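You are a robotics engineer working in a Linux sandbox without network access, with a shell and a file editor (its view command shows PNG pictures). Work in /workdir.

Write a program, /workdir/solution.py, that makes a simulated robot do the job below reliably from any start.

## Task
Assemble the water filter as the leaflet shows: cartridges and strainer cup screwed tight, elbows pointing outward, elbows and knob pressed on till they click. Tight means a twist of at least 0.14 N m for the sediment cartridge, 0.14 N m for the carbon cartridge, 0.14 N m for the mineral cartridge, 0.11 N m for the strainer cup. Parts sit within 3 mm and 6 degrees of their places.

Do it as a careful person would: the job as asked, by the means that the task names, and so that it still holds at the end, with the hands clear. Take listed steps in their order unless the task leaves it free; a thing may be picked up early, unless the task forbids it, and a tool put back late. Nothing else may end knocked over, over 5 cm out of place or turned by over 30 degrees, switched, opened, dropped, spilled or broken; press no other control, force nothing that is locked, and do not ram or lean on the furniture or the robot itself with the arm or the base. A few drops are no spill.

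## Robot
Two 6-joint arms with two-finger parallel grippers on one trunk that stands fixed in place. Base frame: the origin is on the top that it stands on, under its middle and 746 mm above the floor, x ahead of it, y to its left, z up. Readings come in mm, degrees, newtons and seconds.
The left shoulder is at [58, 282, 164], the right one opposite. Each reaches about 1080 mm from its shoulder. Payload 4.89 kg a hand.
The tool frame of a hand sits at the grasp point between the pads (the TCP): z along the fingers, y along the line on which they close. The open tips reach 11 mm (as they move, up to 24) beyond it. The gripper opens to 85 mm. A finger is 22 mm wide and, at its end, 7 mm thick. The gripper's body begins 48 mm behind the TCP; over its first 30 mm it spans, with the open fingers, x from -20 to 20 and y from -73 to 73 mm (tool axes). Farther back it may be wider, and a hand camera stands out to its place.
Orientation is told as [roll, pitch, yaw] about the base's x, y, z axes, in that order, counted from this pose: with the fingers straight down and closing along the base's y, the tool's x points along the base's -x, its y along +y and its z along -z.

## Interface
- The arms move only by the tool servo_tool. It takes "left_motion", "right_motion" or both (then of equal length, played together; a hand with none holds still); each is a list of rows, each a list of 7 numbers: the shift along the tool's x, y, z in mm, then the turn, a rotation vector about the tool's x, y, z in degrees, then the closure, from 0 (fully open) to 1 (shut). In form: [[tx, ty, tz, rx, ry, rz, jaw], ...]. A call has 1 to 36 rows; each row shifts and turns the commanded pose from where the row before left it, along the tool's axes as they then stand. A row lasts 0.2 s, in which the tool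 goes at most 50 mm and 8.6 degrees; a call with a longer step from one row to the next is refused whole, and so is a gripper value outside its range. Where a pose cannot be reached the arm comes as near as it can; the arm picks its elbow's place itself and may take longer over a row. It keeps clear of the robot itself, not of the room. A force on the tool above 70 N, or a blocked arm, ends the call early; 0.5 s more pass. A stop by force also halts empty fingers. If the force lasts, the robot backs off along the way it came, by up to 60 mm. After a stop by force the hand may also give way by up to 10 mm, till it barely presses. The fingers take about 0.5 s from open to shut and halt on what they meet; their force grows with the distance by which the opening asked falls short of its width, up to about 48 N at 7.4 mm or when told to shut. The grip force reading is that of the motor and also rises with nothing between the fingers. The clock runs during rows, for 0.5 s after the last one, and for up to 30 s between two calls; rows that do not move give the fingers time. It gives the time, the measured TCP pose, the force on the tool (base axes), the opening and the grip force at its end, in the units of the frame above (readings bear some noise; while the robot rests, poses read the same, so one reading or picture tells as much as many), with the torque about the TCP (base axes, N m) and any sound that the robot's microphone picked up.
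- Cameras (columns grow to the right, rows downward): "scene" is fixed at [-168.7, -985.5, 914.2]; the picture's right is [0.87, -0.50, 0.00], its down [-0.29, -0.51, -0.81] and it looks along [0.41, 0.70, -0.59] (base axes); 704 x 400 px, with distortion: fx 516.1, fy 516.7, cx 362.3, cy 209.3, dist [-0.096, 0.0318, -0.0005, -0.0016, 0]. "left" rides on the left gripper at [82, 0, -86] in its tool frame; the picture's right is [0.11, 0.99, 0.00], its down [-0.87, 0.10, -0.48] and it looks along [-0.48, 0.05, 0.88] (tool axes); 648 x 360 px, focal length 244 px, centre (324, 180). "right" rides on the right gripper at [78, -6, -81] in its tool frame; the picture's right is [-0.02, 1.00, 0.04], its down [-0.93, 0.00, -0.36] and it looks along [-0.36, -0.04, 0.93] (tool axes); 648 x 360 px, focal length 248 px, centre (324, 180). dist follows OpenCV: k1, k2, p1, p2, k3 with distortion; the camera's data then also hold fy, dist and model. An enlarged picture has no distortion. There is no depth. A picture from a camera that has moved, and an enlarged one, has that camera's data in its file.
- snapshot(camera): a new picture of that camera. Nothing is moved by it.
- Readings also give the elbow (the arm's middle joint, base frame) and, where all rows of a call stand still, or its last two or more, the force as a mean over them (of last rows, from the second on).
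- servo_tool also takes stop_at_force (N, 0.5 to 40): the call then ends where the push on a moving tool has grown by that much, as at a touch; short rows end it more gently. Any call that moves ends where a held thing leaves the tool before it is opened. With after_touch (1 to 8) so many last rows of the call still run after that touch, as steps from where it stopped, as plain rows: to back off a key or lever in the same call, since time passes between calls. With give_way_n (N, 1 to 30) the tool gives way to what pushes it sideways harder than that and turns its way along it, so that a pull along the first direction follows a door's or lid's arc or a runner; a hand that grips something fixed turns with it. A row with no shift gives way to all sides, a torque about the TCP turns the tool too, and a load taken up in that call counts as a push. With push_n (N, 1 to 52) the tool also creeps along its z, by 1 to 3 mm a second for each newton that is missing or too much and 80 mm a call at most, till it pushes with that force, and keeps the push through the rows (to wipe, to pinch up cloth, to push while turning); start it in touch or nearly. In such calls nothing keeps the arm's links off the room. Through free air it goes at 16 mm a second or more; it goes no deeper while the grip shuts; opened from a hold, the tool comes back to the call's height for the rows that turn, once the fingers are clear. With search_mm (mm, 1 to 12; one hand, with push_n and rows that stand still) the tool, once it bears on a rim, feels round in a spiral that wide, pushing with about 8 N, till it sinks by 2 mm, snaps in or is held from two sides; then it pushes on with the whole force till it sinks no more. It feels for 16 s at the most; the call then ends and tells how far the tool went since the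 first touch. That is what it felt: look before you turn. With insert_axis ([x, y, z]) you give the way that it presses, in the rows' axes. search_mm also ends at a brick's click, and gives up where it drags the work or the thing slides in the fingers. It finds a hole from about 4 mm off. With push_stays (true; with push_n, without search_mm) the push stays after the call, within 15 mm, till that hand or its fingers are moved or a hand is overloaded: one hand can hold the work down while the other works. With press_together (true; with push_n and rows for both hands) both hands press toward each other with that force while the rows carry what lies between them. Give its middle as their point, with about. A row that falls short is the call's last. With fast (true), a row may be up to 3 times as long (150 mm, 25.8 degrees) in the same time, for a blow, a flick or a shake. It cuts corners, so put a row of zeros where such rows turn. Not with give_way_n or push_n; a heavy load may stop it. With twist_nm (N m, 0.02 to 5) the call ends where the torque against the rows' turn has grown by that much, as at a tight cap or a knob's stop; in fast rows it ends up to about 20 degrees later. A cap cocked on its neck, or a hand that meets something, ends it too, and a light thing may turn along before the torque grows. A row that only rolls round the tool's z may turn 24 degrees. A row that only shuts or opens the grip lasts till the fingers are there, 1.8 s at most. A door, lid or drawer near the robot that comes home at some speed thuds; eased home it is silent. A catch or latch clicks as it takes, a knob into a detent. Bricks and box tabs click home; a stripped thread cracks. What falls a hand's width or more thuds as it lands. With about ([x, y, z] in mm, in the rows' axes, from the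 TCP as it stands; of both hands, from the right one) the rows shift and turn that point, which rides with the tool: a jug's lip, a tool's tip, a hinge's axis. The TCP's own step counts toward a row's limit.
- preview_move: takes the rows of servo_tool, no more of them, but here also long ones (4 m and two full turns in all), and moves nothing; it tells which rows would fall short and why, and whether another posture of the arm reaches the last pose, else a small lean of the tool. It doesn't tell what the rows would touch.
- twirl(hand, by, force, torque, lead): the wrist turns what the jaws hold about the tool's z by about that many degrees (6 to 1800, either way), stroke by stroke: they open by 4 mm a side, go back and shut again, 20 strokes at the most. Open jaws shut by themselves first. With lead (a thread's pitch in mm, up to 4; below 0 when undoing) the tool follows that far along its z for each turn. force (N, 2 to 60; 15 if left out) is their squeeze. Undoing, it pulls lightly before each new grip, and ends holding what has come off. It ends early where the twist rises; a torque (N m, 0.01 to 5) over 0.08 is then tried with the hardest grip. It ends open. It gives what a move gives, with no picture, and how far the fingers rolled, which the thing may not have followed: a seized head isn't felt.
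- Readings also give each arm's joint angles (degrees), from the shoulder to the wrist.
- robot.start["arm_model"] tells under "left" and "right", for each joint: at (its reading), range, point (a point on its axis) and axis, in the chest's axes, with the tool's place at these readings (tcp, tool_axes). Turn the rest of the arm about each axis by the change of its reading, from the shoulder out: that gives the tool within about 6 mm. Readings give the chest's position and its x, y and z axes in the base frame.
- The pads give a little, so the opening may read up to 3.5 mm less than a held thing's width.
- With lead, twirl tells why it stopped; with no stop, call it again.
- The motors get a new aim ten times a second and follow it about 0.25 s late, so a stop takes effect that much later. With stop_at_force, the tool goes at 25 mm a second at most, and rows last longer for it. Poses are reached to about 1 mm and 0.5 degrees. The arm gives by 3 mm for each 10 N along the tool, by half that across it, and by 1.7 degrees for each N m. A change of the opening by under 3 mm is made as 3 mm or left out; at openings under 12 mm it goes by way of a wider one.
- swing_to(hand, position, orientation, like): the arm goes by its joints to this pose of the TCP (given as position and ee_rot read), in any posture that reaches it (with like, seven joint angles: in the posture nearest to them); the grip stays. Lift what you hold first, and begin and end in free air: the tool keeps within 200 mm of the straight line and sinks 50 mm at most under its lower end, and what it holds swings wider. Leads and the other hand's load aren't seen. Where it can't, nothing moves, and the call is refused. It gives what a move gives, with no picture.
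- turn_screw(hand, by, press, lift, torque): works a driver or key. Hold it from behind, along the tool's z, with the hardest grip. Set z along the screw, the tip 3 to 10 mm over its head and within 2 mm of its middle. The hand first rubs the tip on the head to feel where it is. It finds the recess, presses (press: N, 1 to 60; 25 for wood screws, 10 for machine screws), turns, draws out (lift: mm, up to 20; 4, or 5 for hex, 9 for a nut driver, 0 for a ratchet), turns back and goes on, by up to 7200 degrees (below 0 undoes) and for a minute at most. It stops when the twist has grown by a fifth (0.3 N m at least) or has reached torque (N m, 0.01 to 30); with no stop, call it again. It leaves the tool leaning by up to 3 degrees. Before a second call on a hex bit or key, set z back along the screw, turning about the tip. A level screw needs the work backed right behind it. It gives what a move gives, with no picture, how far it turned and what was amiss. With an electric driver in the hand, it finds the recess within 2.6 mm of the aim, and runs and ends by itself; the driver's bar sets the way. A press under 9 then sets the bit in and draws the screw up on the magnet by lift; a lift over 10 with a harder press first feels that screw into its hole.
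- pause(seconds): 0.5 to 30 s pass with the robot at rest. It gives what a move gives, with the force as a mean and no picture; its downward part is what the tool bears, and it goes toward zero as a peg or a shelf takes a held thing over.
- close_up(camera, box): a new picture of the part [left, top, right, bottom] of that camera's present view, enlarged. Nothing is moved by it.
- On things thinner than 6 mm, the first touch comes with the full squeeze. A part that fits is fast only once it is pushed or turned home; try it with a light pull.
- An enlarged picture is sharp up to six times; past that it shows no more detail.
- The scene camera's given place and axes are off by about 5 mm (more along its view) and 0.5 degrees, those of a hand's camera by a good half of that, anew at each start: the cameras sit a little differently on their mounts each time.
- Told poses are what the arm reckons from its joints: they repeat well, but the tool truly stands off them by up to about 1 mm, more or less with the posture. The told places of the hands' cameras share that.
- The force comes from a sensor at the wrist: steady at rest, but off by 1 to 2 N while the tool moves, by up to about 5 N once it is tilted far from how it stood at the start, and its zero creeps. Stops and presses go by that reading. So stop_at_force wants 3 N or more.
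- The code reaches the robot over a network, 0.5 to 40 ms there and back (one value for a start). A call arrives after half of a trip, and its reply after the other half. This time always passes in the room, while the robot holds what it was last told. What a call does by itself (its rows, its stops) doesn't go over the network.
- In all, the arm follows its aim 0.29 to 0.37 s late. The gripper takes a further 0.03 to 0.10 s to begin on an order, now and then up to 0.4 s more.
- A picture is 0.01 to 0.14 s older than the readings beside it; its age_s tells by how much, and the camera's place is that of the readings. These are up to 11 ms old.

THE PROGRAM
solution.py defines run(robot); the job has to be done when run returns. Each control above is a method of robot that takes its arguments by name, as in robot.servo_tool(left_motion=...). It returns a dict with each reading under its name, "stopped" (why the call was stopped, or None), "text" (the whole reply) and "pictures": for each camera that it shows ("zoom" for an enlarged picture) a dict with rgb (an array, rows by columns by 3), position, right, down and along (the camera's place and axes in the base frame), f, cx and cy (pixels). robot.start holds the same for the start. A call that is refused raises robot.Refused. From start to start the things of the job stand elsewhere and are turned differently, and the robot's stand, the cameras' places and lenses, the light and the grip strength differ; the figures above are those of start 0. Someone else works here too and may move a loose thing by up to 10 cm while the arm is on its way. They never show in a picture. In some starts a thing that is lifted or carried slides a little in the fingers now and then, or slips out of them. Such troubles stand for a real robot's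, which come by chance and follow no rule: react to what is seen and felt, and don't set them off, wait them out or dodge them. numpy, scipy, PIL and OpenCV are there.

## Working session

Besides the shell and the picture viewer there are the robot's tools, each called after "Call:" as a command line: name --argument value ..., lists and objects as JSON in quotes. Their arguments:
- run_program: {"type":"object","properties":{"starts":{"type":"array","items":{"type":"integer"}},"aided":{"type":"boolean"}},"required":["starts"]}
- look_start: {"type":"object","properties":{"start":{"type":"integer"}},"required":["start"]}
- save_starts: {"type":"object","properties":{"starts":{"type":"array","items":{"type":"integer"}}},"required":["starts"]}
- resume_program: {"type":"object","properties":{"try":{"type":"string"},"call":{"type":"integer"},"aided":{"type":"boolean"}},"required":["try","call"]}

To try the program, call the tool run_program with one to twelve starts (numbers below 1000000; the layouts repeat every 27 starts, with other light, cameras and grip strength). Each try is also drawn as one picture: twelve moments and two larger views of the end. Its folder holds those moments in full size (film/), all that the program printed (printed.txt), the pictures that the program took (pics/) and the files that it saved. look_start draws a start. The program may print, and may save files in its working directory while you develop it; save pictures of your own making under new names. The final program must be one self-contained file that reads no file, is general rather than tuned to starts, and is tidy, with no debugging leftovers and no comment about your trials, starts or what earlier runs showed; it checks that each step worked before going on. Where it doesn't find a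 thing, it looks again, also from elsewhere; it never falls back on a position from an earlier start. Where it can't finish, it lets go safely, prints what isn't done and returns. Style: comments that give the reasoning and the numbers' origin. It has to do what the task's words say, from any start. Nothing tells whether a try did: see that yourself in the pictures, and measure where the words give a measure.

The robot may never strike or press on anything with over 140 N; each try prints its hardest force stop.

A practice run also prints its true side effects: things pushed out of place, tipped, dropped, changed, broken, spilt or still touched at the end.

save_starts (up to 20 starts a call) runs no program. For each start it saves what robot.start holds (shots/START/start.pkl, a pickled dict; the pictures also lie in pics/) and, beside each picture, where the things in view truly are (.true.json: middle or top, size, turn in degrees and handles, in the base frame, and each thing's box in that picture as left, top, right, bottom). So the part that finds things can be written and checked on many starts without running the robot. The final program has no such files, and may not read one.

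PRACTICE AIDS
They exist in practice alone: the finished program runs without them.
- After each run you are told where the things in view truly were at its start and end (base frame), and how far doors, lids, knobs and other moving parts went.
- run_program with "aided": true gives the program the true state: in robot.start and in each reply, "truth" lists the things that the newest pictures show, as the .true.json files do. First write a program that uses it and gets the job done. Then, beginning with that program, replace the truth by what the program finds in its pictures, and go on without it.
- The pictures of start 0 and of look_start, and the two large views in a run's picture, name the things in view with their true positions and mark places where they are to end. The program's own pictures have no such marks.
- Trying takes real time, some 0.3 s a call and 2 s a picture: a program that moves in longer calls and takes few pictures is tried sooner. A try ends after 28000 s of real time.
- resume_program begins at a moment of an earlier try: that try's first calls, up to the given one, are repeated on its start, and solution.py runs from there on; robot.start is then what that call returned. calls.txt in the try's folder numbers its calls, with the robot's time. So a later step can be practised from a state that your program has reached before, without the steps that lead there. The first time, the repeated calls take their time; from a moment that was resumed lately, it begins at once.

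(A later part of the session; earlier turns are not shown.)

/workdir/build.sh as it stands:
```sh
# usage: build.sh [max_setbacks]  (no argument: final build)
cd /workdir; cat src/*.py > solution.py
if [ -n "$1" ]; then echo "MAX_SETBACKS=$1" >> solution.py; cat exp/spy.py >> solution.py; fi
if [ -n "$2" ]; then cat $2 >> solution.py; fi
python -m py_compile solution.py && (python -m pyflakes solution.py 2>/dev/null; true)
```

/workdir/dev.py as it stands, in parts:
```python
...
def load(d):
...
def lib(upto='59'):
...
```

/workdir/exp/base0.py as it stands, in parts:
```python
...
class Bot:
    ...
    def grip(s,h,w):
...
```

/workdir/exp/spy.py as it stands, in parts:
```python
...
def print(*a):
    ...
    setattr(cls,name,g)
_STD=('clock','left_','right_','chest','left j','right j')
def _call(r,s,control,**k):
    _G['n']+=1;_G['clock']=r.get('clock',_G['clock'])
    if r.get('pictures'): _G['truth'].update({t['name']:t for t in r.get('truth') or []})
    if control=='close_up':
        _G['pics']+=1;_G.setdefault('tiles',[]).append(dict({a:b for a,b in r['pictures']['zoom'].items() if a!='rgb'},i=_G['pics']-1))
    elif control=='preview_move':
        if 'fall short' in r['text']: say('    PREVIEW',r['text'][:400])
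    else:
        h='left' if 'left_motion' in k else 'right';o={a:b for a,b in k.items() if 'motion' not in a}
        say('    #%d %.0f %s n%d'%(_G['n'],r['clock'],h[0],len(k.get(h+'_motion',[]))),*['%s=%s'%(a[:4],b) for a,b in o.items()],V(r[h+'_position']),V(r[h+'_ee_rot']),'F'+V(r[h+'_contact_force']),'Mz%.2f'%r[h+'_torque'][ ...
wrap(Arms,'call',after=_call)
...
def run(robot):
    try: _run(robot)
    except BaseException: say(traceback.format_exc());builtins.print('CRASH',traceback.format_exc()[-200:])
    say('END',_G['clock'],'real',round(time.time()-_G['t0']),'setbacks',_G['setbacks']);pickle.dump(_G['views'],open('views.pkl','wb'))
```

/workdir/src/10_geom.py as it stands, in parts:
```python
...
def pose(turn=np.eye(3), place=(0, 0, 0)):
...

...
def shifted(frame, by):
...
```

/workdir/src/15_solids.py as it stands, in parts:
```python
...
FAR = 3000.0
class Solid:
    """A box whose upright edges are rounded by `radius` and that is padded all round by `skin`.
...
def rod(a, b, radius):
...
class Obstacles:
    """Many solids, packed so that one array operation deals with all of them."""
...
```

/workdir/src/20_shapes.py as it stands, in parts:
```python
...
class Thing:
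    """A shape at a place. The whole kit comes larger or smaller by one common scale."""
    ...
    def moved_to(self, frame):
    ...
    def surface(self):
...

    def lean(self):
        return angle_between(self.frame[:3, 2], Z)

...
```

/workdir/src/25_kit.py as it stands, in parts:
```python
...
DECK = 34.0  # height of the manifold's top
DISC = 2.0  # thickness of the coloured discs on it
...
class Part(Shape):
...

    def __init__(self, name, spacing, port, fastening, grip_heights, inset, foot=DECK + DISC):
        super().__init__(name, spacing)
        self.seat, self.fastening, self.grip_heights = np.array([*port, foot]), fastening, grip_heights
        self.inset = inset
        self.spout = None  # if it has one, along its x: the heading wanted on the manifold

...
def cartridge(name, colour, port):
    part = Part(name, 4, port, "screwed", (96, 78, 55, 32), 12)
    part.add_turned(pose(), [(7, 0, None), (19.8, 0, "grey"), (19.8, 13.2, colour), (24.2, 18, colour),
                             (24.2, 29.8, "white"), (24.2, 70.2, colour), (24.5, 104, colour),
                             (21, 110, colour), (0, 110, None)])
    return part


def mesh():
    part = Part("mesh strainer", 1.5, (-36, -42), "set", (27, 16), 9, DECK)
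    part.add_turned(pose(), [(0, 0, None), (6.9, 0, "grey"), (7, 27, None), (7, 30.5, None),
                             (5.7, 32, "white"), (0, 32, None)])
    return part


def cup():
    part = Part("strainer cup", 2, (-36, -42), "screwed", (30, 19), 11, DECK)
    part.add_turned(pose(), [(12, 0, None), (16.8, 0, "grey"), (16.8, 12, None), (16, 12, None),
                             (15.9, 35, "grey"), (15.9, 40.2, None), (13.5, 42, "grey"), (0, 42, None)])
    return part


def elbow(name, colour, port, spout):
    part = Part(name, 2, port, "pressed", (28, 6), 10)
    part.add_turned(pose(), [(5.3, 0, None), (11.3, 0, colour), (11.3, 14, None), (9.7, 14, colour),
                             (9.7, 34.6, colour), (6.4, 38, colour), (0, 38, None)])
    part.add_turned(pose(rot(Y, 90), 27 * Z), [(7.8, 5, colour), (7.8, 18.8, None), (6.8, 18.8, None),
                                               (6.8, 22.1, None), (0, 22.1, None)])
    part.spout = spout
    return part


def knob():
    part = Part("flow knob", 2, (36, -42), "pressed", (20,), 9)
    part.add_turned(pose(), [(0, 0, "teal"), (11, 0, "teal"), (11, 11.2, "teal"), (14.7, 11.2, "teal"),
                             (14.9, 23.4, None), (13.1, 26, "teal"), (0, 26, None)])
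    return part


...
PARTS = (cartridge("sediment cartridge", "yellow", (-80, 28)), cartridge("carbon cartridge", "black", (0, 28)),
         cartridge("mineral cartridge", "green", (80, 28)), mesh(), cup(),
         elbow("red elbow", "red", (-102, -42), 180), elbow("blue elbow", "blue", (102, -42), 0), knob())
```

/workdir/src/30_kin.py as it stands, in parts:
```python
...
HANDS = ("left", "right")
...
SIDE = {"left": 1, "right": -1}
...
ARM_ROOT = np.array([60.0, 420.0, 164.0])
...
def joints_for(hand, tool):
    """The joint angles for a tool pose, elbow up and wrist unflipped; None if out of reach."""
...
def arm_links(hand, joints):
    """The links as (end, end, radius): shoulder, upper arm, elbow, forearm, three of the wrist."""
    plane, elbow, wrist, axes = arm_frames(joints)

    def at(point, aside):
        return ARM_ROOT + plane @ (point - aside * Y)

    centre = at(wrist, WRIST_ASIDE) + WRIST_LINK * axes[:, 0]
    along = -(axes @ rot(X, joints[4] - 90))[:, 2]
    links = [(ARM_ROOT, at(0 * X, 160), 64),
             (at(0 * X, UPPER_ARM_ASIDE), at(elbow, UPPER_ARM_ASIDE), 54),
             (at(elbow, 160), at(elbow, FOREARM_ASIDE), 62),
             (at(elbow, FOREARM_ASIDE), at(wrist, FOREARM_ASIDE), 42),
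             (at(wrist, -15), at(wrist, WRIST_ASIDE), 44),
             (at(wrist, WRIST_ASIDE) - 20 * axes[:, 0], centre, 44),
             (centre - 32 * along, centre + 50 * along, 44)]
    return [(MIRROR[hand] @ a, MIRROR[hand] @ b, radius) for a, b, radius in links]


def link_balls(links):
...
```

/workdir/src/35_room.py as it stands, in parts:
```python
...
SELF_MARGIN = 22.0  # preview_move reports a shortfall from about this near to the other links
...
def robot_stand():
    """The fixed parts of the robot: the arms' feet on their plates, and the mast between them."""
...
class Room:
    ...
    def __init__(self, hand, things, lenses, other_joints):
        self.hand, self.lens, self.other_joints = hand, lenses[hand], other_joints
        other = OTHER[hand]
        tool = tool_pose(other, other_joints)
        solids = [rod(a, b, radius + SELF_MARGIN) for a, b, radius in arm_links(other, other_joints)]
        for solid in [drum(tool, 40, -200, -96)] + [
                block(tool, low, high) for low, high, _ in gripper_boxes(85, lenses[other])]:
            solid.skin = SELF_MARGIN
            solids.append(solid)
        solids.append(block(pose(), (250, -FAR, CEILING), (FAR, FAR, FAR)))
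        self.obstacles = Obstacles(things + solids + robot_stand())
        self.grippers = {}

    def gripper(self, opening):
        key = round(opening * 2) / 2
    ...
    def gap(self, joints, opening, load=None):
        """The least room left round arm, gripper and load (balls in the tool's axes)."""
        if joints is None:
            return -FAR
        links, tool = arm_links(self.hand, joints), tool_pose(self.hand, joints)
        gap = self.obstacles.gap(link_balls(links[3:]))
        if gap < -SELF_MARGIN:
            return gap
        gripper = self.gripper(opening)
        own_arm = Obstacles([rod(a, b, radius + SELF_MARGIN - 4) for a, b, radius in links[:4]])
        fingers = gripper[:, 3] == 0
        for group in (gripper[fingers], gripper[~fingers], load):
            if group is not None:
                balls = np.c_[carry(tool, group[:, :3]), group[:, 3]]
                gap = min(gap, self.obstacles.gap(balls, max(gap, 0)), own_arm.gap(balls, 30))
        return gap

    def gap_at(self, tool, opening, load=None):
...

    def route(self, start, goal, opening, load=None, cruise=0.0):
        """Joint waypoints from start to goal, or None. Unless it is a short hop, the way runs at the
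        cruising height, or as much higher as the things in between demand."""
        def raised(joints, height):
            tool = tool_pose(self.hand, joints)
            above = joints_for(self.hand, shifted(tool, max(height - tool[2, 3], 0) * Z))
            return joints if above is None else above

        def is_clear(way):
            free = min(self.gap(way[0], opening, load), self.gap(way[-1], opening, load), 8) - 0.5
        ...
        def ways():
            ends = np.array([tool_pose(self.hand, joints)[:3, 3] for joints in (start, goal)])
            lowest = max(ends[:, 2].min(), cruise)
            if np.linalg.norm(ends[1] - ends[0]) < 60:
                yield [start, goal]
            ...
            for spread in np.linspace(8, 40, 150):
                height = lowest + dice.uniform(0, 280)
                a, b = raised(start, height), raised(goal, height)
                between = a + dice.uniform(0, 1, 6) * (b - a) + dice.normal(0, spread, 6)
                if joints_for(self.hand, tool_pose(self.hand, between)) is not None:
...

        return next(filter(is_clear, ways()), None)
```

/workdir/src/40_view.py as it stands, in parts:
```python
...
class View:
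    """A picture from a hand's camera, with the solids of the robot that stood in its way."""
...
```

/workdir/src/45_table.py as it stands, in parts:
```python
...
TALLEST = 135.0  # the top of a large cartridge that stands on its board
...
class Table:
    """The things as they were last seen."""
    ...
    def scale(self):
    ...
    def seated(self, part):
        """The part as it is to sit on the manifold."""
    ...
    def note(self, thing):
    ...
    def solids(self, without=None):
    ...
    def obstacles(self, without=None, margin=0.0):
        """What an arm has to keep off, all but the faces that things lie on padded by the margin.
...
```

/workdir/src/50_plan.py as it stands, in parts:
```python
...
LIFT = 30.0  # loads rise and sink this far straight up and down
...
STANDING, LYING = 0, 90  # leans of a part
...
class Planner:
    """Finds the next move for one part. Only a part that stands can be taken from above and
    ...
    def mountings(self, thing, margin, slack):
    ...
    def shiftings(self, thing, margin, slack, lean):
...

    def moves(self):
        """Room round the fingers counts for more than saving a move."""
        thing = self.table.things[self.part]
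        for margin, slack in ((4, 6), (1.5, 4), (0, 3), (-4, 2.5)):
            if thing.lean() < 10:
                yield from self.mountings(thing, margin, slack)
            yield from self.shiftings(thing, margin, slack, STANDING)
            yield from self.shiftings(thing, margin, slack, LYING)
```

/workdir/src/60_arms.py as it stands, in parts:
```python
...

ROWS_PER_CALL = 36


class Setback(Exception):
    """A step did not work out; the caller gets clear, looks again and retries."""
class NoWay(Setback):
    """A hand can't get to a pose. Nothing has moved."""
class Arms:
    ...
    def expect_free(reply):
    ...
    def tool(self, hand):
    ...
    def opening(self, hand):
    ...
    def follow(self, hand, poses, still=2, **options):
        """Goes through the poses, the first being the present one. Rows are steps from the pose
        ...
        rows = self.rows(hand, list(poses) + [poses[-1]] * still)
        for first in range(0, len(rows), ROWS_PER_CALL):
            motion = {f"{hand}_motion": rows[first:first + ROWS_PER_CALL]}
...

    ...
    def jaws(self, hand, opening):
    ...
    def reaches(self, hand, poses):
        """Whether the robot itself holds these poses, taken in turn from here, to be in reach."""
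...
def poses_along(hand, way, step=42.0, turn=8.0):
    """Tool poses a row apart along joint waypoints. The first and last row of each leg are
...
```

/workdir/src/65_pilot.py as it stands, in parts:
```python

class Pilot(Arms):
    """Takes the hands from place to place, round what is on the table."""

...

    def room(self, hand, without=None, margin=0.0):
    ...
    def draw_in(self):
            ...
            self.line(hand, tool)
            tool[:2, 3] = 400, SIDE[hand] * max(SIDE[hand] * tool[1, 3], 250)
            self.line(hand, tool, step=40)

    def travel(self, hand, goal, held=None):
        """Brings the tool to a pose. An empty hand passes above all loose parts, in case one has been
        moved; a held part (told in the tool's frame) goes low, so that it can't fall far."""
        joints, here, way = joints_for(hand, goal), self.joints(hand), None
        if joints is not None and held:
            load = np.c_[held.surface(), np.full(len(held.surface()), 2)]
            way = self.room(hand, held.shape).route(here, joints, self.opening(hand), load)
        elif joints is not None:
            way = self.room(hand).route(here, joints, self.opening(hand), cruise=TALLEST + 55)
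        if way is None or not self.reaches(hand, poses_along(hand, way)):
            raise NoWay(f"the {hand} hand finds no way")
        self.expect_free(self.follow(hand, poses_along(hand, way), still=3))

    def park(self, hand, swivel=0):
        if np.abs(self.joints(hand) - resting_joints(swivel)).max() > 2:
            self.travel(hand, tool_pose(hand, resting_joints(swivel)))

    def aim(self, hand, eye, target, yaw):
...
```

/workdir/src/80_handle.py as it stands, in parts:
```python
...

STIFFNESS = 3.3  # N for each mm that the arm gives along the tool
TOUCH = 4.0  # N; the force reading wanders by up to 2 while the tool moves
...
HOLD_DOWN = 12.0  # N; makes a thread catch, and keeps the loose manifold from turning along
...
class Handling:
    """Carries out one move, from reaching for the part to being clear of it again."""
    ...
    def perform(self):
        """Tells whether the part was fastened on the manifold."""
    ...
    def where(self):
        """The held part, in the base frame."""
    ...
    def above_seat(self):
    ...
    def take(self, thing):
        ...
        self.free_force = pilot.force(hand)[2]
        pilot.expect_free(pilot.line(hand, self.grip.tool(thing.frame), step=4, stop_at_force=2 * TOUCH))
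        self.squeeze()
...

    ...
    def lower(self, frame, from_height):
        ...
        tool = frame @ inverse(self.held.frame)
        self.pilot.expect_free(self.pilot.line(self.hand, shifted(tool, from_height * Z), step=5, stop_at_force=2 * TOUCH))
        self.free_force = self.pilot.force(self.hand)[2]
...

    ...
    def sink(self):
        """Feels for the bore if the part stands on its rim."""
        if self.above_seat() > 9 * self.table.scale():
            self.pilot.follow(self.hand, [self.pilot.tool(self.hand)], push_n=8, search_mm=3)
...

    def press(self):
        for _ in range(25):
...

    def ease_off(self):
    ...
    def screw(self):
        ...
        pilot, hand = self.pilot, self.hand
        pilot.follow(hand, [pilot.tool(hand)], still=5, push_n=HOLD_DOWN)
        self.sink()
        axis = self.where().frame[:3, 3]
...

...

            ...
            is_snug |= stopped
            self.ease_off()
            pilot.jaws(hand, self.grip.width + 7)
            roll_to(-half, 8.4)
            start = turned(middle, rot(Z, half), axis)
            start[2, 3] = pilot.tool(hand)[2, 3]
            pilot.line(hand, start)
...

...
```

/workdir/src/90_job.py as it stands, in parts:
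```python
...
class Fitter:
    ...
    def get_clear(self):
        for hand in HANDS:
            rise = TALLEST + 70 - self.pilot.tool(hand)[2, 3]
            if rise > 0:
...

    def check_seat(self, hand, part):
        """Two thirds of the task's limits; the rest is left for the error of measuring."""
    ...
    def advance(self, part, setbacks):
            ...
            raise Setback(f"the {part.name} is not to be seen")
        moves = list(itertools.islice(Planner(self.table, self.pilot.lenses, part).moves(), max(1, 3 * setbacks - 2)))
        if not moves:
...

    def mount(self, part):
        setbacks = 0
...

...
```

```bash
cd /workdir && for s in 3 0 4 12; do echo == $s; grep -v '^    #' runs/013_start$s/log.txt | awk '/^Traceback/{p=1} /^END/{p=0} !p' | awk '/^SURVEY/{n++} !(n>1 && /search/)' | cut -c1-170; done | head -120
```

```text
== 3
SURVEY 6.6 #4 q v-1
  find_manifold mani [287.8 -2.4 20.5] lean0.0 ERR[-2.2 -4.4 1.0] yaw-0.2 s1.000/0.996 q0.50 v0
  calibrate mani [289.5 1.7 20.1] lean0.0 ERR[-0.5 -0.3 0.7] yaw0.1 s0.996/0.996 q v7
  leaflet leaf [442.5 59.1 128.2] lean0.0 ERR[-1.3 -1.3 0.7] yaw-0.4 s1.000/1.591 q0.52 v9
  calibrate mani [289.6 2.3 19.6] lean0.0 ERR[-0.4 0.3 0.2] yaw0.7 s0.996/0.996 q v19
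  search sedi [173.8 224.2 28.6] lean90.1 ERR[-0.2 0.2 0.6] 0.1 q0.35,0.03 v22
  search mine [390.0 215.7 28.4] lean90.4 ERR[-0.0 -1.3 0.4] 0.4 q0.33,-0.99 v22
  search red  [276.3 -229.4 15.0] lean92.1 ERR[-0.6 -0.1 0.1] -1.9 q-1.00,0.31 v22
  search blue [352.8 -281.6 5.6] lean94.0 ERR[0.9 0.9 -1.1] -0.0 q0.01,0.33 v22
  search flow [136.0 -279.2 16.9] lean0.0 ERR[0.0 -1.2 -0.1] 0.0 q-1.14,0.35 v22
  search stra [222.7 -161.7 20.7] lean91.5 ERR[-0.3 -0.7 -0.3] -0.5 q0.04,0.22 v22
  search carb [274.0 295.9 28.3] lean90.4 ERR[0.0 -1.1 0.3] 0.4 q0.26,0.09 v22
  search mesh [276.2 -278.7 20.8] lean0.0 ERR[0.2 -0.7 0.8] 0.0 q0.03,0.27 v22
  search cart [284.3 249.7 3.7] lean0.0 ERR[0.3 -1.3 0.2] yaw-0.3 s0.996/0.341 q0.33,0.02 v22
  search fitt [217.3 -222.1 3.7] lean0.0 ERR[0.3 -0.1 0.2] yaw0.8 s0.996/0.568 q0.02,0.34 v22
MOVE 101 #119 sediment cartridge left 0 to [260.0 440.0 -4.8] lean 0 slant 37>68 w48.8/60.8
  inspect sedi [173.1 224.2 28.5] lean89.9 ERR[-0.9 0.2 0.5] -0.1 q0.40 v23
  hold sedi [260.1 439.9 80.4] lean1.4 ERR[0.1 -0.1 0.4] 0.4 d[0.5 -0.8 -0.8][0.0 1.1 -0.5] q0.32 v24
MOVE 175 #140 sediment cartridge left 0 to [260.0 440.0 -4.8] lean 0 slant 37>68 w48.8/60.8
!! 190.1 #146 Setback: the sediment cartridge is not where it was thought to be.
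SURVEY 192.6 #147 q-0.06 v25
  find_manifold mani [289.2 1.4 19.6] lean0.0 ERR[-0.8 -0.6 0.2] yaw0.0 s0.996/0.996 q0.51 v26
MOVE 327 #299 sediment cartridge left 0 mount slant 0>0 w48.8/60.8
    PREVIEW left hand would fall short: row 24, 25, 26, 27, 28, 29 (row 24: the arm would meet the robot's body; short by 3.0 mm and 2.0 degrees; no clear posture reaches
!! 336.6 #303 Setback: the left hand finds no way.
END 336.6 real 451 setbacks 2
== 0
SURVEY 8.2 #4 q v-1
  find_manifold mani [312.6 -7.5 20.5] lean0.0 ERR[3.6 -5.5 1.0] yaw-0.3 s1.042/1.038 q0.52 v0
  calibrate mani [309.3 -2.5 19.6] lean0.0 ERR[0.3 -0.5 0.2] yaw-1.0 s1.035/1.038 q v7
  leaflet leaf [495.4 -1.9 126.6] lean0.0 ERR[0.3 -1.0 0.2] yaw-1.0 s1.000/1.591 q0.51 v9
  calibrate mani [308.7 -2.1 20.1] lean0.0 ERR[-0.3 -0.1 0.7] yaw-0.1 s1.037/1.038 q v19
  search sedi [324.9 239.3 27.3] lean90.5 ERR[0.9 -0.7 -0.7] 0.5 q0.32,-0.11 v22
  search mine [221.0 213.7 60.1] lean0.0 ERR[1.0 0.7 -0.9] 0.0 q0.31,-0.01 v22
  search red  [466.7 -280.7 5.3] lean94.1 ERR[0.6 0.7 -0.5] 0.1 q0.04,0.33 v22
  search blue [396.1 -225.9 14.7] lean93.7 ERR[-0.4 0.6 -0.2] -0.3 q0.31 v22
  search flow [247.3 -242.3 17.2] lean0.0 ERR[0.3 -0.3 0.2] 0.0 q-1.02,0.48 v22
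  search stra [299.1 -188.1 20.8] lean92.9 ERR[0.1 -0.1 -0.2] -0.1 q0.00,0.25 v22
  search carb [422.3 212.7 27.5] lean90.3 ERR[0.3 -1.3 -0.5] 0.3 q0.24,-0.05 v22
  search mesh [475.1 -172.3 12.0] lean10.1 ERR[0.1 3.7 1.0] 10.1 q0.04,0.14 v22
  search cart [306.4 218.4 3.5] lean0.0 ERR[1.4 -0.6 0.7] yaw-0.6 s1.037/0.352 q0.22,0.01 v22
  search fitt [330.4 -254.3 3.5] lean0.0 ERR[0.4 0.7 0.7] yaw0.8 s1.037/0.587 q-0.01,0.31 v22
MOVE 105 #115 sediment cartridge left 0 to [320.0 380.0 -5.3] lean 0 slant 27>67 w50.8/62.8
  inspect sedi [324.4 238.7 27.3] lean90.2 ERR[0.4 -1.3 -0.7] 0.2 q0.42 v23
  hold sedi [320.9 380.2 81.9] lean0.6 ERR[-1.1 1.2 -1.1] -0.4 d[-0.1 -0.2 -0.4][0.0 -0.1 0.4] q0.41 v24
MOVE 170 #134 sediment cartridge left 0 to [320.0 380.0 -5.3] lean 0 slant 27>67 w50.8/62.8
!! 177.4 #139 Setback: the sediment cartridge is not where it was thought to be.
SURVEY 180.0 #140 q-1.18 v25
  find_manifold mani [308.6 -2.5 20.1] lean0.0 ERR[-0.4 -0.5 0.7] yaw-1.0 s1.037/1.038 q0.52 v26
MOVE 214 #190 sediment cartridge left 0 mount slant 0>0 w50.8/62.8
  inspect sedi [320.8 380.1 51.1] lean0.0 ERR[-0.2 0.1 0.1] 0.0 q0.45 v33
  hold sedi [307.8 86.3 134.2] lean0.3 ERR[-0.2 0.3 -0.8] -0.7 d[-0.1 1.0 0.2][-0.3 -0.4 -0.0] q0.35 v34
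  inspect_manifold mani [307.9 -2.2 20.1] lean0.0 ERR[-1.1 -0.2 0.7] yaw-1.1 s1.037/1.038 q0.48 v35
  offer above 10.3 push -1.0
!! 284.8 #216 Setback: the sediment cartridge does not go onto its port.
END 284.8 real 393 setbacks 2
== 4
SURVEY 7.3 #4 q v-1
  find_manifold mani [275.5 83.6 20.5] lean0.0 ERR[-3.5 -4.4 -2.8] yaw-0.2 s0.991/0.989 q0.52 v0
  calibrate mani [278.3 87.7 23.5] lean0.0 ERR[-0.7 -0.3 0.3] yaw0.0 s0.987/0.989 q v7
  leaflet leaf [509.7 131.8 131.7] lean0.0 ERR[-0.4 -0.1 0.3] yaw0.1 s1.000/1.591 q0.54 v9
  calibrate mani [278.3 87.7 23.3] lean0.0 ERR[-0.7 -0.3 0.1] yaw-0.1 s0.988/0.989 q v19
  search sedi [346.9 333.5 31.6] lean89.9 ERR[-0.1 0.5 0.6] -0.1 q0.34,-0.01 v22
  search mine [267.6 282.8 31.8] lean90.2 ERR[-0.4 -0.2 0.8] 0.2 q0.33,-0.06 v22
  search red  [328.3 -189.4 18.5] lean92.6 ERR[0.6 0.3 -0.3] -1.4 q-1.10,0.36 v22
  search blue [435.4 -144.4 9.8] lean93.1 ERR[0.7 0.3 -0.0] -0.9 q0.02,0.34 v22
  search flow [233.3 -235.3 21.1] lean0.0 ERR[0.3 0.7 0.1] 0.0 q0.42 v22
  search stra [302.1 -59.6 15.2] lean90.9 ERR[0.1 0.4 0.2] -1.1 q-0.04,0.29 v22
  search carb [425.0 301.1 61.9] lean0.0 ERR[-1.0 0.1 -0.1] 0.0 q0.20,0.15 v22
  search mesh [404.4 -91.7 16.0] lean0.0 ERR[0.4 0.3 1.0] 0.0 q0.07,0.17 v22
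  search cart [344.1 303.4 7.5] lean0.0 ERR[-0.9 -0.6 0.1] yaw-179.7 s0.988/0.337 q0.39,0.05 v22
  search fitt [295.3 -167.1 7.5] lean0.0 ERR[0.3 0.9 0.1] yaw-0.1 s0.988/0.561 q0.06,0.40 v22
MOVE 102 #120 sediment cartridge right 0 to [420.0 20.0 -0.9] lean 0 slant 30>60 w47.8/59.8
  inspect sedi [346.8 333.1 31.6] lean89.9 ERR[-0.2 0.1 0.6] -0.1 q0.34 v23
!! 162.7 #136 Setback: the right hand finds no way.
SURVEY 165.0 #137 q v23
  find_manifold mani [278.2 88.2 23.3] lean0.0 ERR[0.2 0.2 0.1] yaw0.1 s0.988/0.989 q0.53 v24
MOVE 205 #191 sediment cartridge right 0 to [420.0 100.0 -0.9] lean 0 slant 22>67 w48.4/60.4
  inspect sedi [347.2 336.7 31.8] lean89.9 ERR[0.2 0.7 0.8] -0.1 q0.37 v31
!! 268.5 #208 Setback: the right hand finds no way.
END 268.5 real 374 setbacks 2
== 12
SURVEY 6.8 #4 q v-1
  find_manifold mani [245.5 -27.7 18.3] lean0.0 ERR[-5.5 0.3 -2.5] yaw-0.5 s0.969/0.962 q0.48 v0
  calibrate mani [251.1 -28.5 20.5] lean0.0 ERR[0.1 -0.5 -0.1] yaw-0.2 s0.963/0.962 q v7
  leaflet leaf [475.4 -91.9 129.4] lean0.0 ERR[0.2 0.1 -0.1] yaw0.0 s1.000/1.591 q0.50 v9
  calibrate mani [251.1 -28.0 20.2] lean0.0 ERR[0.1 -0.0 -0.4] yaw0.1 s0.960/0.962 q v19
  search sedi [310.4 180.8 26.1] lean98.3 ERR[0.4 -0.2 0.1] 0.3 q0.30,-0.13 v22
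  search mine [202.1 256.6 58.0] lean0.0 ERR[0.1 -0.4 0.0] 0.0 q0.28,0.10 v22
  search red  [380.6 -159.2 6.6] lean93.6 ERR[-1.2 1.5 0.0] -0.4 q0.09,0.35 v22
  search blue [389.2 -287.4 10.2] lean112.0 ERR[1.0 1.8 -0.9] -1.0 q-1.12,0.33 v22
  search flow [176.0 -278.0 17.1] lean0.0 ERR[1.0 -1.0 -0.9] 0.0 q-1.15,0.42 v22
  search stra [308.1 -253.8 21.5] lean93.1 ERR[0.1 0.2 0.5] 1.1 q0.05,0.18 v22
  search carb [400.8 193.6 28.3] lean90.0 ERR[-0.2 0.6 0.3] -0.0 q0.26,-0.03 v22
  search mesh [411.3 -229.6 12.9] lean0.0 ERR[0.3 1.4 0.9] 0.0 q0.04,0.18 v22
  search cart [302.8 236.9 4.8] lean0.0 ERR[-0.2 -1.1 -0.4] yaw179.9 s0.960/0.330 q0.29,0.03 v22
  search fitt [274.9 -253.6 4.8] lean0.0 ERR[0.9 0.4 -0.4] yaw0.1 s0.960/0.545 q0.04,0.35 v22
MOVE 99 #118 sediment cartridge left 0 to [320.0 380.0 -3.4] lean 0 slant 46>52 w46.5/58.5
  inspect sedi [310.4 180.8 26.2] lean98.0 ERR[0.4 -0.2 0.2] 0.0 q0.41 v23
  hold sedi [319.8 379.6 80.3] lean0.4 ERR[-0.2 0.6 0.3] 0.4 d[0.3 -0.5 0.2][0.1 0.4 0.4] q0.40 v24
MOVE 166 #138 sediment cartridge left 0 to [320.0 380.0 -3.4] lean 0 slant 46>52 w46.5/58.5
!! 175.2 #143 Setback: the sediment cartridge is not where it was thought to be.
SURVEY 177.8 #144 q-1.16 v25
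  find_manifold mani [251.2 -28.7 20.2] lean0.0 ERR[0.2 -0.7 -0.4] yaw-0.2 s0.960/0.962 q0.47 v26
MOVE 211 #198 sediment cartridge left 0 mount slant 0>0 w47.0/59.0
  inspect sedi [319.8 380.6 48.8] lean0.0 ERR[-0.2 -0.4 -0.2] 0.0 q0.37 v33
  hold sedi [183.7 16.2 129.8] lean0.1 ERR[-0.3 0.2 0.8] 0.1 d[0.4 0.1 -0.9][0.0 0.2 0.7] q0.35 v34
  inspect_manifold mani [251.0 -28.3 20.2] lean0.0 ERR[0.0 -0.3 -0.4] yaw-0.2 s0.960/0.962 q0.36 v35
  offer above 10.5 push -1.3
!! 280.5 #224 Setback: the sediment cartridge does not go onto its port.
END 280.5 real 406 setbacks 2
```

```bash
cd /workdir && cat > lg.sh <<'E'
# lg.sh run_dir from to : log lines between call numbers
awk -v a=$2 -v b=$3 '/^    #/{n=substr($1,2)+0} /^Traceback/{p=1} /^END/{p=0} !p && n>=a && n<=b' runs/$1/log.txt | sed -e 's/\.0\([] ]\)/\1/g; s/-0\([] ]\)/0\1/g; s/the \(left\|right\) tool //; s/stopped in row/ROW/; s/^ *//' | cut -c1-${4:-190}
E
cat > ov.sh <<'E'
# ov.sh run_dir : overview without calls and survey details
grep -v '^    #' runs/$1/log.txt | awk '/^Traceback/{p=1} /^END/{p=0} !p' | grep -v "${2:-search\|calibrate\|leaflet\|find_mani}" | sed -e 's/\.0\([] ]\)/\1/g; s/-0\([] ]\)/0\1/g' | cut -c1-170
E
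sh lg.sh 013_start12 118 139; sh lg.sh 013_start12 198 230; sh lg.sh 013_start4 120 137; grep PREVIEW runs/013_start3/log.txt; sh lg.sh 013_start3 290 303
```

```text
#120 133 r n18 [198.4 -495.4 539.4] [-60 0.1 -0.2] F[0.5 0.8 0.7] Mz0.00 w85.2/0 
#121 134 l n2 [198.4 495 540.1] [60.3 -0.1 -0.1] F[-1 -1.8 -0.3] Mz-0.13 w58.4/0 
#123 140 l n26 [329 155 82.3] [0.3 -45.6 126] F[-1.2 -1.6 -0.4] Mz-0.18 w58.4/0 
inspect sedi [310.4 180.8 26.2] lean98 ERR[0.4 -0.2 0.2] 0 q0.41 v23
#126 142 l n3 [324.7 161.7 74.8] [-0.3 -45.5 126.5] F[-0.5 -1.8 -0.1] Mz-0.14 w58.4/0 
#127 146 l n16 stop=8 [301.9 192.6 36.1] [0.4 -45.7 126] F[-0.3 -1.9 0.1] Mz-0.14 w58.4/0 
#128 148 l n2 [301.9 192.5 36.2] [0.5 -45.7 126] F[-0.4 -1.9 0.1] Mz-0.15 w46.0/56 
#129 150 l n6 [301.5 192.5 66.1] [0.4 -45.7 126] F[-0.9 -1.6 -1.9] Mz-0.17 w46.0/56 
#131 158 l n36 [318.8 387.5 64.4] [0 52.1 96] F[1.7 0.6 -1.2] Mz-0.15 w46.0/58  the left upper arm leant on something, up to 5 N
#132 159 l n2 [318.8 387.5 64.5] [0.1 52.2 96.1] F[1.9 0.6 -1.3] Mz-0.17 w46.0/57 
hold sedi [319.8 379.6 80.3] lean0.4 ERR[-0.2 0.6 0.3] 0.4 d[0.3 -0.5 0.2][0.1 0.4 0.4] q0.40 v24
#135 161 l n7 stop=8 [318.7 387.8 39.1] [0.1 52.2 96.1] F[0.8 0.6 -0.6] Mz-0.06 w46.0/56 
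#136 163 l n8 stop=4 [319.2 388.9 33.7] [0.2 52.2 96.1] F[1.9 -0.3 1.7] Mz-0.16 w46.0/57 ROW 6 (left hand): the force on the tool changed by as much as was asked; the c
#137 164 l n2 [319.2 388.9 33.7] [0.1 52.2 96.1] F[1.8 -0.1 1] Mz-0.16 w58.8/0 
#138 166 l n8 [313.6 439.2 74] [0.2 52.2 96.1] F[1.7 -0.5 0.3] Mz-0.15 w58.8/0 
MOVE 166 #138 sediment cartridge left 0 to [320 380 -3.4] lean 0 slant 46>52 w46.5/58.5
#139 168 l n2 [313.7 439.2 74] [0.1 52.2 96.1] F[1.9 -0.5 0.4] Mz-0.18 w58.8/0 
#200 245 r n18 [198 -495.7 539.4] [-60 -0.4 -0.1] F[0.8 0.9 0.4] Mz-0.03 w85.2/0 
#201 246 l n2 [198.5 495.2 540.3] [60.1 -0.1 0] F[-0.1 -2.2 -0.4] Mz0.00 w58.8/0 
#203 253 l n27 [318.6 381.1 162.7] [0 -0.3 150] F[1 -0.4 0.6] Mz0.03 w58.8/0 
inspect sedi [319.8 380.6 48.8] lean0 ERR[-0.2 -0.4 -0.2] 0 q0.37 v33
#206 254 l n3 [320 380.4 152.9] [0 0.2 150] F[0.1 -0.2 0.6] Mz0.02 w58.8/0 
#207 258 l n16 stop=8 [320.6 380.3 98.1] [0 0.2 150] F[0.8 -0.6 1] Mz0.03 w58.8/0 
#208 260 l n2 [320.5 380.3 98.3] [0 0.2 150] F[1 -0.7 0.9] Mz0.03 w45.6/56 
#209 262 l n6 [319.9 380.5 128.4] [0 0.2 150] F[0.8 -1.4 -1.4] Mz0.00 w45.6/56 
#211 266 l n16 [183.7 15.6 178.4] [0.1 0.1 75.6] F[1.2 0.3 -1.3] Mz0.02 w45.6/56 
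hold sedi [183.7 16.2 129.8] lean0.1 ERR[-0.3 0.2 0.8] 0.1 d[0.4 0.1 -0.9][0 0.2 0.7] q0.35 v34
inspect_manifold mani [251 -28.3 20.2] lean0 ERR[0 -0.3 -0.4] yaw-0.2 s0.960/0.962 q0.36 v35
#218 268 l n3 [182.8 15.4 172.9] [0.1 0.1 76.7] F[0.7 -0.6 -0.6] Mz0.02 w45.6/56 
#219 270 l n7 stop=8 [183.6 15.9 148.9] [0.1 0.1 76.6] F[0.2 -0.9 -0.5] Mz0.02 w45.6/56 
#220 271 l n16 stop=4 [183.1 16.3 143.1] [0 0.1 76.7] F[0.2 -0.5 -1.8] Mz0.02 w45.6/56 ROW 6 (left hand): the force on the tool changed by as much as was asked; the c
offer above 10.5 push -1.3
#221 273 l n5 push=12 [183.1 16.3 143.1] [0 0.1 76.6] F[-1.7 2.3 11.2] Mz0.01 w45.6/56 
#222 277 l n2 push=8 sear=3 [183.1 16.5 143.1] [0 0.4 76.2] F[-1.6 -3.9 -0.7] Mz0.05 w45.6/56 ROW 2 (left hand): it sank and bears again, or is held from two sides; the comm went since the f
#223 278 l n2 [183 17.4 143.2] [-0.1 0.5 76.2] F[0.1 -1.3 0.6] Mz0.02 w59.2/0 
#224 280 l n8 [183.2 18.2 208.4] [-0.1 0.4 76.2] F[0.2 -0.5 0.3] Mz0.01 w59.2/0 
!! 280.5 #224 Setback: the sediment cartridge does not go onto its port.
END 280.5 real 406 setbacks 2
#121 133 r n2 [317 -202.6 344] [-1.4 15.2 -80.7] F[1 0.5 -0.2] Mz0.02 w59.9/0 
#123 139 r n26 [330.3 334.4 95.1] [-0.3 -30 -5.4] F[-0.9 -0.2 -0.5] Mz0.04 w59.9/0 
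inspect sedi [346.8 333.1 31.6] lean89.9 ERR[-0.2 0.1 0.6] -0.1 q0.34 v23
#126 141 r n3 [337.3 334.3 87.1] [-0.3 -30 -5.4] F[-0.3 -0.3 -0.4] Mz0.03 w59.9/0 
#127 145 r n16 stop=8 [363.9 331.8 39.8] [0.1 -29.8 -5.6] F[-1.4 -0.5 0.2] Mz0.06 w59.9/0 
#128 147 r n2 [364 331.7 40.1] [0.1 -29.9 -5.6] F[-1.3 -0.1 0.4] Mz0.01 w47.4/52 
#129 149 r n6 [364.4 331.4 70] [0.2 -29.9 -5.6] F[-1.3 -0.4 -1.9] Mz0.04 w47.4/52 
#130 152 r n6 [364.3 331.2 100] [0.1 -29.9 -5.6] F[-1 -0.7 -1.8] Mz0.05 w47.4/53 
#132 153 r n5 [364.1 331.7 70.2] [0.1 -29.9 -5.6] F[-0.9 -0.2 -1.2] Mz0.04 w47.4/53 
#133 155 r n5 stop=8 [363.7 331.8 59.7] [0.1 -29.9 -5.6] F[-1.1 -0.1 -1.6] Mz0.04 w47.4/52 
#134 159 r n18 stop=4 [363.4 331.6 40] [0.2 -29.9 -5.6] F[-0.9 -0.5 0.2] Mz0.06 w47.4/52 ROW 18 (right hand): the force on the tool changed by as much as was asked; the
#135 160 r n2 [363.3 331.6 39.9] [0.1 -29.9 -5.6] F[-0.4 -1 -0.2] Mz0.08 w59.9/0 
#136 163 r n8 [331.3 334.9 96.1] [0.2 -29.9 -5.6] F[-1 -0.4 0] Mz0.04 w59.9/0 
!! 162.7 #136 Setback: the right hand finds no way.
#137 165 r n8 [331.2 334.8 204.8] [0.2 -29.9 -5.6] F[-0.8 -0.3 -0.6] Mz0.02 w59.9/0 
SURVEY 165 #137 q v23
    PREVIEW left hand would fall short: row 24, 25, 26, 27, 28, 29 (row 24: the arm would meet the robot's body; short by 3.0 mm and 2.0 degrees; no clear posture reaches the last pose from here; it does with the tool turned by [0.0, 15.0, 0.0] degrees about the base axes)
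#293 327 r n10 [358.4 -526.9 345.7] [-1.1 16.1 -80.7] F[-0.2 -0.3 0.5] Mz-0.01 w85.1/0  head pan, tilt: [-1.1, 62.8]
search carb [209.8 459.7 19] lean89.9 ERR[0.8 -0.3 0] -0.1 q0.24,-0.11 v44
MOVE 327 #299 sediment cartridge left 0 mount slant 0>0 w48.8/60.8
#301 336 r n19 [198.6 -495.3 539.9] [-60.1 -0.3 0] F[0 1.6 2.8] Mz0.01 w85.1/0  head pan, tilt: [-1.1, 62.8]
#302 337 l n2 [197.7 496.1 538.4] [60.1 -0.3 -0.1] F[0.5 -1.1 -0.3] Mz0.06 w61.1/0  head pan, tilt: [-1.1, 62.8]
PREVIEW left hand would fall short: row 24, 25, 26, 27, 28, 29 (row 24: the arm would meet the robot's body; short by 3 mm and 2 degrees; no clear posture reaches the last pose from here; it
!! 336.6 #303 Setback: the left hand finds no way.
END 336.6 real 451 setbacks 2
```

```bash
cd /workdir && export OMP_NUM_THREADS=1 OPENBLAS_NUM_THREADS=1 && cat >> dev.py <<'E'
def shapes(S): return {s.name:s for s in(S.MANIFOLD,S.LEAFLET,*S.BOARDS,*S.PARTS)}
def recs(run):
    R=pickle.load(open('runs/%s/views.pkl'%run,'rb'));fs=sorted(glob.glob('runs/%s/pics/*_zoom.png'%run),key=lambda f:int(os.path.basename(f).split('_')[0]))
    for r in R:
        for t in r['tiles']: t['file']=fs[t['i']] if t['i']<len(fs) else None
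    return R
def rview(S,r):
    return S.View([dict(t,rgb=cv2.imread(t['file'])[...,::-1].copy()) for t in r['tiles']],r['tool'],types.SimpleNamespace(mount=r['mount'].copy(),cast=r['cast']),[S.Solid(**b) for b in r['blockers']])
def rtable(S,r):
    T=S.Table();SH=shapes(S);T.surveyed=True;T.things={SH[k]:S.Thing(SH[k],*v) for k,v in r['table'].items()};T.mounted=[SH[k] for k in r['mounted']];return T
def moved(run):
    last={}
    for i,r in enumerate(recs(run)):
        for k,t in r['truth'].items():
            if k in last and np.linalg.norm(np.subtract(t['centre'],last[k][0]['centre']))>4 and k!=r['part']: print(run,k,'#%d-%d'%(last[k][1],r['n']),last[k][0]['centre'],last[k][0]['yaw'],'->',t['centre'],t['yaw'],t['tilt'])
            if k not in last or t is not last[k][0]: last[k]=t,r['n']
E
cat > t13.py <<'E'
from dev import *
S=lib();from sol import *
for s in (3,4,12,0): moved('013_start%d'%s)
r=recs('013_start4')[23];T=rtable(S,r);lens={h:np.array([80,0,-83.]) for h in HANDS}
P=Planner(T,lens,PARTS[0]);m=next(P.moves());th=T.things[PARTS[0]];room=P.room((m.hand,0),0)
a,b=[joints_for(m.hand,shifted(m.grip.tool(f),30*Z)) for f in(th.frame,m.goal)];print(m.hand,a,b)
h=th.moved_to(m.grip.hold);load=np.c_[h.surface(),np.full(len(h.surface()),2)]
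for f in (th.frame,m.goal): print([round(room.gap_at(shifted(m.grip.tool(f),z*Z),47,load),1) for z in range(0,300,30)])
E
python t13.py; sh lg.sh 013_start3 120 146 150
```

```text
013_start3 carbon cartridge #127-136 [274.0, 297.0, 28.0] 103.0 -> [211.0, 456.0, 19.0] 126.0 90
013_start3 carbon cartridge #136-146 [211.0, 456.0, 19.0] 126.0 -> [209.0, 460.0, 19.0] 130.0 90
013_start4 mineral cartridge #125-143 [268.0, 283.0, 31.0] -180.0 -> [268.0, 242.0, 22.0] -94.0 90
013_start12 mineral cartridge #134-143 [203.0, 258.0, 58.0] -60.0 -> [197.0, 249.0, 58.0] -37.0 0
right [ 66.58  49.88  66.74 126.62 118.34  69.63] [ 49.71  51.45  62.73  59.26 119.55 -19.11]
[-3.5, 1.1, 1.0, 1.9, 17.5, 30.0, 11.0, -13.9, -30.8, -31.2]
[-2.0, 16.5, 14.7, 12.7, 10.4, 7.6, 4.5, 0.9, -3.2, -7.9]
#121 135 r n19 [198.1 -494.1 540.4] [-60.2 0 -0.1] F[-0.8 1.8 3.5] Mz0.10 w85.1/0  head pan, tilt: [-1.1, 62.8]
#122 136 l n2 [199.1 494.8 540.8] [60.2 0.2 0] F[0.4 -1.1 -0.2] Mz0.04 w61.1/0  head pan, tilt: [-1.1, 62.8]
#124 145 l n36 [96.7 201.7 131.6] [-32.1 19.7 152.5] F[-0.1 -1.9 0] Mz0.16 w61.1/0  head pan, tilt: [-1.1, 62.8]
#125 146 l n5 [95.7 207.8 93.9] [-32 19.7 152.5] F[-0.4 -1.2 -0.1] Mz0.09 w61.1/0  head pan, tilt: [-1.1, 62.8]
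inspect sedi [173.1 224.2 28.5] lean89.9 ERR[-0.9 0.2 0.5] -0.1 q0.40 v23
#128 148 l n3 [98.8 210.4 86.2] [-31.7 19.3 153.1] F[-0.6 -1.7 0.1] Mz0.12 w61.1/0  head pan, tilt: [-1.1, 62.8]
#129 152 l n16 stop=8 [124.7 228.9 42.5] [-32.1 19.1 152.7] F[-0.4 -1.6 0.2] Mz0.11 w61.1/0  head pan, tilt: [-1.1, 62.8]
#130 153 l n2 [124.6 229 42.5] [-32.1 19.1 152.4] F[0 -1.4 -0.2] Mz0.09 w47.4/60  head pan, tilt: [-1.1, 62.8]
#131 155 l n6 [125.1 229.5 72.8] [-32 19 152.4] F[-0.5 -1.7 -2.7] Mz0.10 w47.4/61  head pan, tilt: [-1.1, 62.8]
#133 164 l n36 [319.1 342.8 164.6] [49 -20.5 40] F[0.2 -1 -1] Mz-0.01 w47.4/60  head pan, tilt: [-1.1, 62.8]
#134 167 l n14 [271.4 428.1 128.6] [0 -67.4 134] F[0.6 -0.3 0.1] Mz0.04 w47.4/60  head pan, tilt: [-1.1, 62.8]
hold sedi [260.1 439.9 80.4] lean1.4 ERR[0.1 -0.1 0.4] 0.4 d[0.5 -0.8 -0.8][0 1.1 -0.5] q0.32 v24
#137 169 l n7 stop=8 [272 428 103.9] [1.8 -68.6 132.3] F[0.4 -0.4 -0.2] Mz0.03 w47.4/60  head pan, tilt: [-1.1, 62.8]
#138 171 l n8 stop=4 [272 428.2 98.1] [1.9 -68.7 132.3] F[1 0.3 1.6] Mz0.11 w47.4/60 ROW 7 (left hand): the force on the tool changed by as much as wa
#139 173 l n2 [272 428.2 98.1] [1.9 -68.7 132.3] F[0.9 0.5 1.3] Mz0.15 w61.1/0  head pan, tilt: [-1.1, 62.8]
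#140 175 l n8 [314.1 384.6 121.9] [1.9 -68.7 132.3] F[0.6 0.6 1.4] Mz0.11 w61.1/0  head pan, tilt: [-1.1, 62.8]
MOVE 175 #140 sediment cartridge left 0 to [260 440 -4.8] lean 0 slant 37>68 w48.8/60.8
#141 176 l n2 [314.1 384.7 121.9] [1.9 -68.7 132.3] F[0.4 0.4 0.8] Mz0.07 w61.1/0  head pan, tilt: [-1.1, 62.8]
#143 185 l n36 [172.5 212.4 226.2] [17.4 33.3 -88.5] F[0.2 -1.2 -0.6] Mz0.09 w61.1/0  head pan, tilt: [-1.1, 62.8]
#144 190 l n22 [93.6 208 93.6] [-32.1 19.5 152.6] F[-0.4 -1.6 -0.3] Mz0.14 w61.1/0  head pan, tilt: [-1.1, 62.8]
!! 190.1 #146 Setback: the sediment cartridge is not where it was thought to be.
```

```bash
cd /workdir && export OMP_NUM_THREADS=1 OPENBLAS_NUM_THREADS=1 && cat > ed.py <<'E'
import glob
def rep(n,*pairs):
    f=glob.glob('/workdir/src/%s*.py'%n)[0] if n[:2].isdigit() else n;s=open(f).read()
    for a,b in zip(pairs[::2],pairs[1::2]):
        if isinstance(a,tuple):
            i=s.index(a[0]);j=s.index(a[1],i) if a[1] else len(s);s=s[:i]+b+s[j:]
        else:
            assert s.count(a)==1,(f,s.count(a),a);s=s.replace(a,b)
    open(f,'w').write(s)
E
python - <<'E'
from ed import rep
rep('30','(ARM_ROOT, at(0 * X, 160), 64)','(ARM_ROOT, at(0 * X, 172), 66)')
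rep('35','''        self.obstacles = Obstacles(things + solids + robot_stand())
''','''        self.obstacles = Obstacles(things + solids + robot_stand())
        # The shoulder swings round low enough to meet a standing cartridge.
        self.on_table = Obstacles([solid for solid in things if solid.half[0] < FAR] + solids[-1:])
''','''        gap = self.obstacles.gap(link_balls(links[3:]))
''','''        own_arm = [rod(a, b, radius + SELF_MARGIN - 4) for a, b, radius in links[:4]]
        gap = min(self.obstacles.gap(link_balls(links[3:])), self.on_table.gap(link_balls(links[:2])),
                  Obstacles(own_arm[:2]).gap(link_balls(links[4:])))
''','''        own_arm = Obstacles([rod(a, b, radius + SELF_MARGIN - 4) for a, b, radius in links[:4]])
''','','own_arm.gap(balls, 30)','Obstacles(own_arm).gap(balls)',
'def route(self','def routes(self','Joint waypoints from start to goal, or None. Unless it is a short hop, the way runs at the','Ways from start to goal, as joint waypoints. Unless it is a short hop, a way runs at the',
'''                height = lowest + dice.uniform(0, 280)
                a, b = raised(start, height), raised(goal, height)
''','''                a, b = (raised(end, lowest + dice.uniform(0, 280)) for end in (start, goal))
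''','return next(filter(is_clear, ways()), None)','return filter(is_clear, ways())')
rep('20','''    def lean(self):''','''    def balls(self):
        return np.c_[self.surface(), np.full(len(self.shape.surface), 2)]

    def lean(self):''')
rep('65','400, SIDE[hand] * max(SIDE[hand] * tool[1, 3], 250)','400, SIDE[hand] * 270',
('    def travel(','    def park'),'''    def travel(self, hand, goal, held=None):
        """Brings the tool to a pose. Since a part may have been moved unseen, an empty hand passes
        above them all, and any hand comes down among them by feel. A held part (told in the tool's
        frame) goes low, so that it can't fall far."""
        joints, cruise = joints_for(hand, goal), 0 if held else CRUISE
        room = self.room(hand, held and held.shape)
        ways = [] if joints is None else room.routes(self.joints(hand), joints, self.opening(hand), held and held.balls(), cruise)
        way = next((way for way in itertools.islice(ways, 8) if self.reaches(hand, poses_along(hand, way))), None)
        if way is None:
            raise NoWay(f"the {hand} hand finds no way")
        if held or goal[2, 3] < CRUISE - 20:
            self.expect_free(self.follow(hand, poses_along(hand, way[:-1]), still=0))
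            self.expect_free(self.follow(hand, poses_along(hand, way[-2:], step=12), stop_at_force=BUMP))
        else:
            self.expect_free(self.follow(hand, poses_along(hand, way), still=3))

''','\nclass Pilot','\nCRUISE = TALLEST + 55\n\n\nclass Pilot')
rep('60','''        for first in range(0, len(rows), ROWS_PER_CALL):''','''        reply = {"stopped": None}
        for first in range(0, len(rows), ROWS_PER_CALL):''','ROWS_PER_CALL = 36\n','''ROWS_PER_CALL = 36
STIFFNESS = 3.3  # N for each mm that the arm gives along the tool
TOUCH, BUMP = 4.0, 8.0  # N, meant and unmeant; the reading wanders by up to 2 while the tool moves
''')
rep('50','''    def moves(self):
        """Room round the fingers counts for more than saving a move."""
        thing = self.table.things[self.part]
        for margin, slack in ((4, 6), (1.5, 4), (0, 3), (-4, 2.5)):
            if thing.lean() < 10:
                yield from self.mountings(thing, margin, slack)
            yield from self.shiftings(thing, margin, slack, STANDING)
            yield from self.shiftings(thing, margin, slack, LYING)
''','''    def has_route(self, move):
        thing = self.table.things[self.part]
        ends = [joints_for(move.hand, shifted(move.grip.tool(frame), LIFT * Z)) for frame in (thing.frame, move.goal)]
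        load = thing.moved_to(move.grip.hold).balls()
        return any(self.room((move.hand, move.swivel), 0).routes(*ends, move.grip.width, load))

    def moves(self):
        """Room round the fingers counts for more than saving a move."""
        thing = self.table.things[self.part]
        for margin, slack in ((4, 6), (1.5, 4), (0, 3), (-4, 2.5)):
            if thing.lean() < 10:
                yield from filter(self.has_route, self.mountings(thing, margin, slack))
            for lean in (STANDING, LYING):
                yield from filter(self.has_route, self.shiftings(thing, margin, slack, lean))
''')
rep('25','grip_heights, inset, foot=DECK + DISC):','grip_heights, inset, rim, foot=DECK + DISC):','        self.inset = inset\n','        self.inset, self.rim = inset, rim\n',
'(96, 78, 55, 32), 12)','(96, 78, 55, 32), 12, 13)','(27, 16), 9, DECK','(27, 16), 9, 10.4, DECK','(30, 19), 11, DECK','(30, 19), 11, 10.4, DECK','(28, 6), 10)','(28, 6), 10, 12.5)','(20,), 9)','(20,), 9, 10.3)')
rep('80',('STIFFNESS =','PRESS ='),'','step=4, stop_at_force=2 * TOUCH','step=4, stop_at_force=BUMP','step=5, stop_at_force=2 * TOUCH','step=5, stop_at_force=BUMP',
('        if self.above_seat() > 9 *','    def press'),'''        if self.above_seat() > self.part.rim * self.table.scale() - 3:
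            self.pilot.follow(self.hand, [self.pilot.tool(self.hand)], push_n=HOLD_DOWN, search_mm=3)

''','''        pilot.follow(hand, [pilot.tool(hand)], still=5, push_n=HOLD_DOWN)
''','','''        self.ease_off()
        pilot.jaws(hand, self.grip.opening)
''','''        self.ease_off()
        if self.held:
            self.table.note(self.where())
        pilot.jaws(hand, self.grip.opening)
''')
rep('90',('        moves = list(','    def mount'),'''        moves = Planner(self.table, self.pilot.lenses, part).moves()
        favourites = list(itertools.islice(moves, max(1, 3 * setbacks - 2)))
        for move in itertools.islice(itertools.chain(reversed(favourites), moves), 30):
            with contextlib.suppress(NoWay):
                if Handling(self.lookout, part, move).perform():
                    self.table.things[part] = self.table.seated(part)
                    self.check_seat(move.hand, part)
                    self.table.mounted.append(part)
                return
        raise Setback(f"no hand gets at the {part.name}")

''','TALLEST + 70','CRUISE + 10')
rep('exp/spy.py',"'left j','right j')","'left j','right j','head pan')","except BaseException: say","except KeyboardInterrupt: pass\n    except BaseException: say","r['text'][:400]","r['text'][:200]",
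"(r['stopped'] or '')[:90],","(r['stopped'] or '').replace('the force on the tool changed by as much as was asked','F').split('; the c')[0].split('hand)')[-1][:90],")
E
sh build.sh 3
```

```text
(no output)
```

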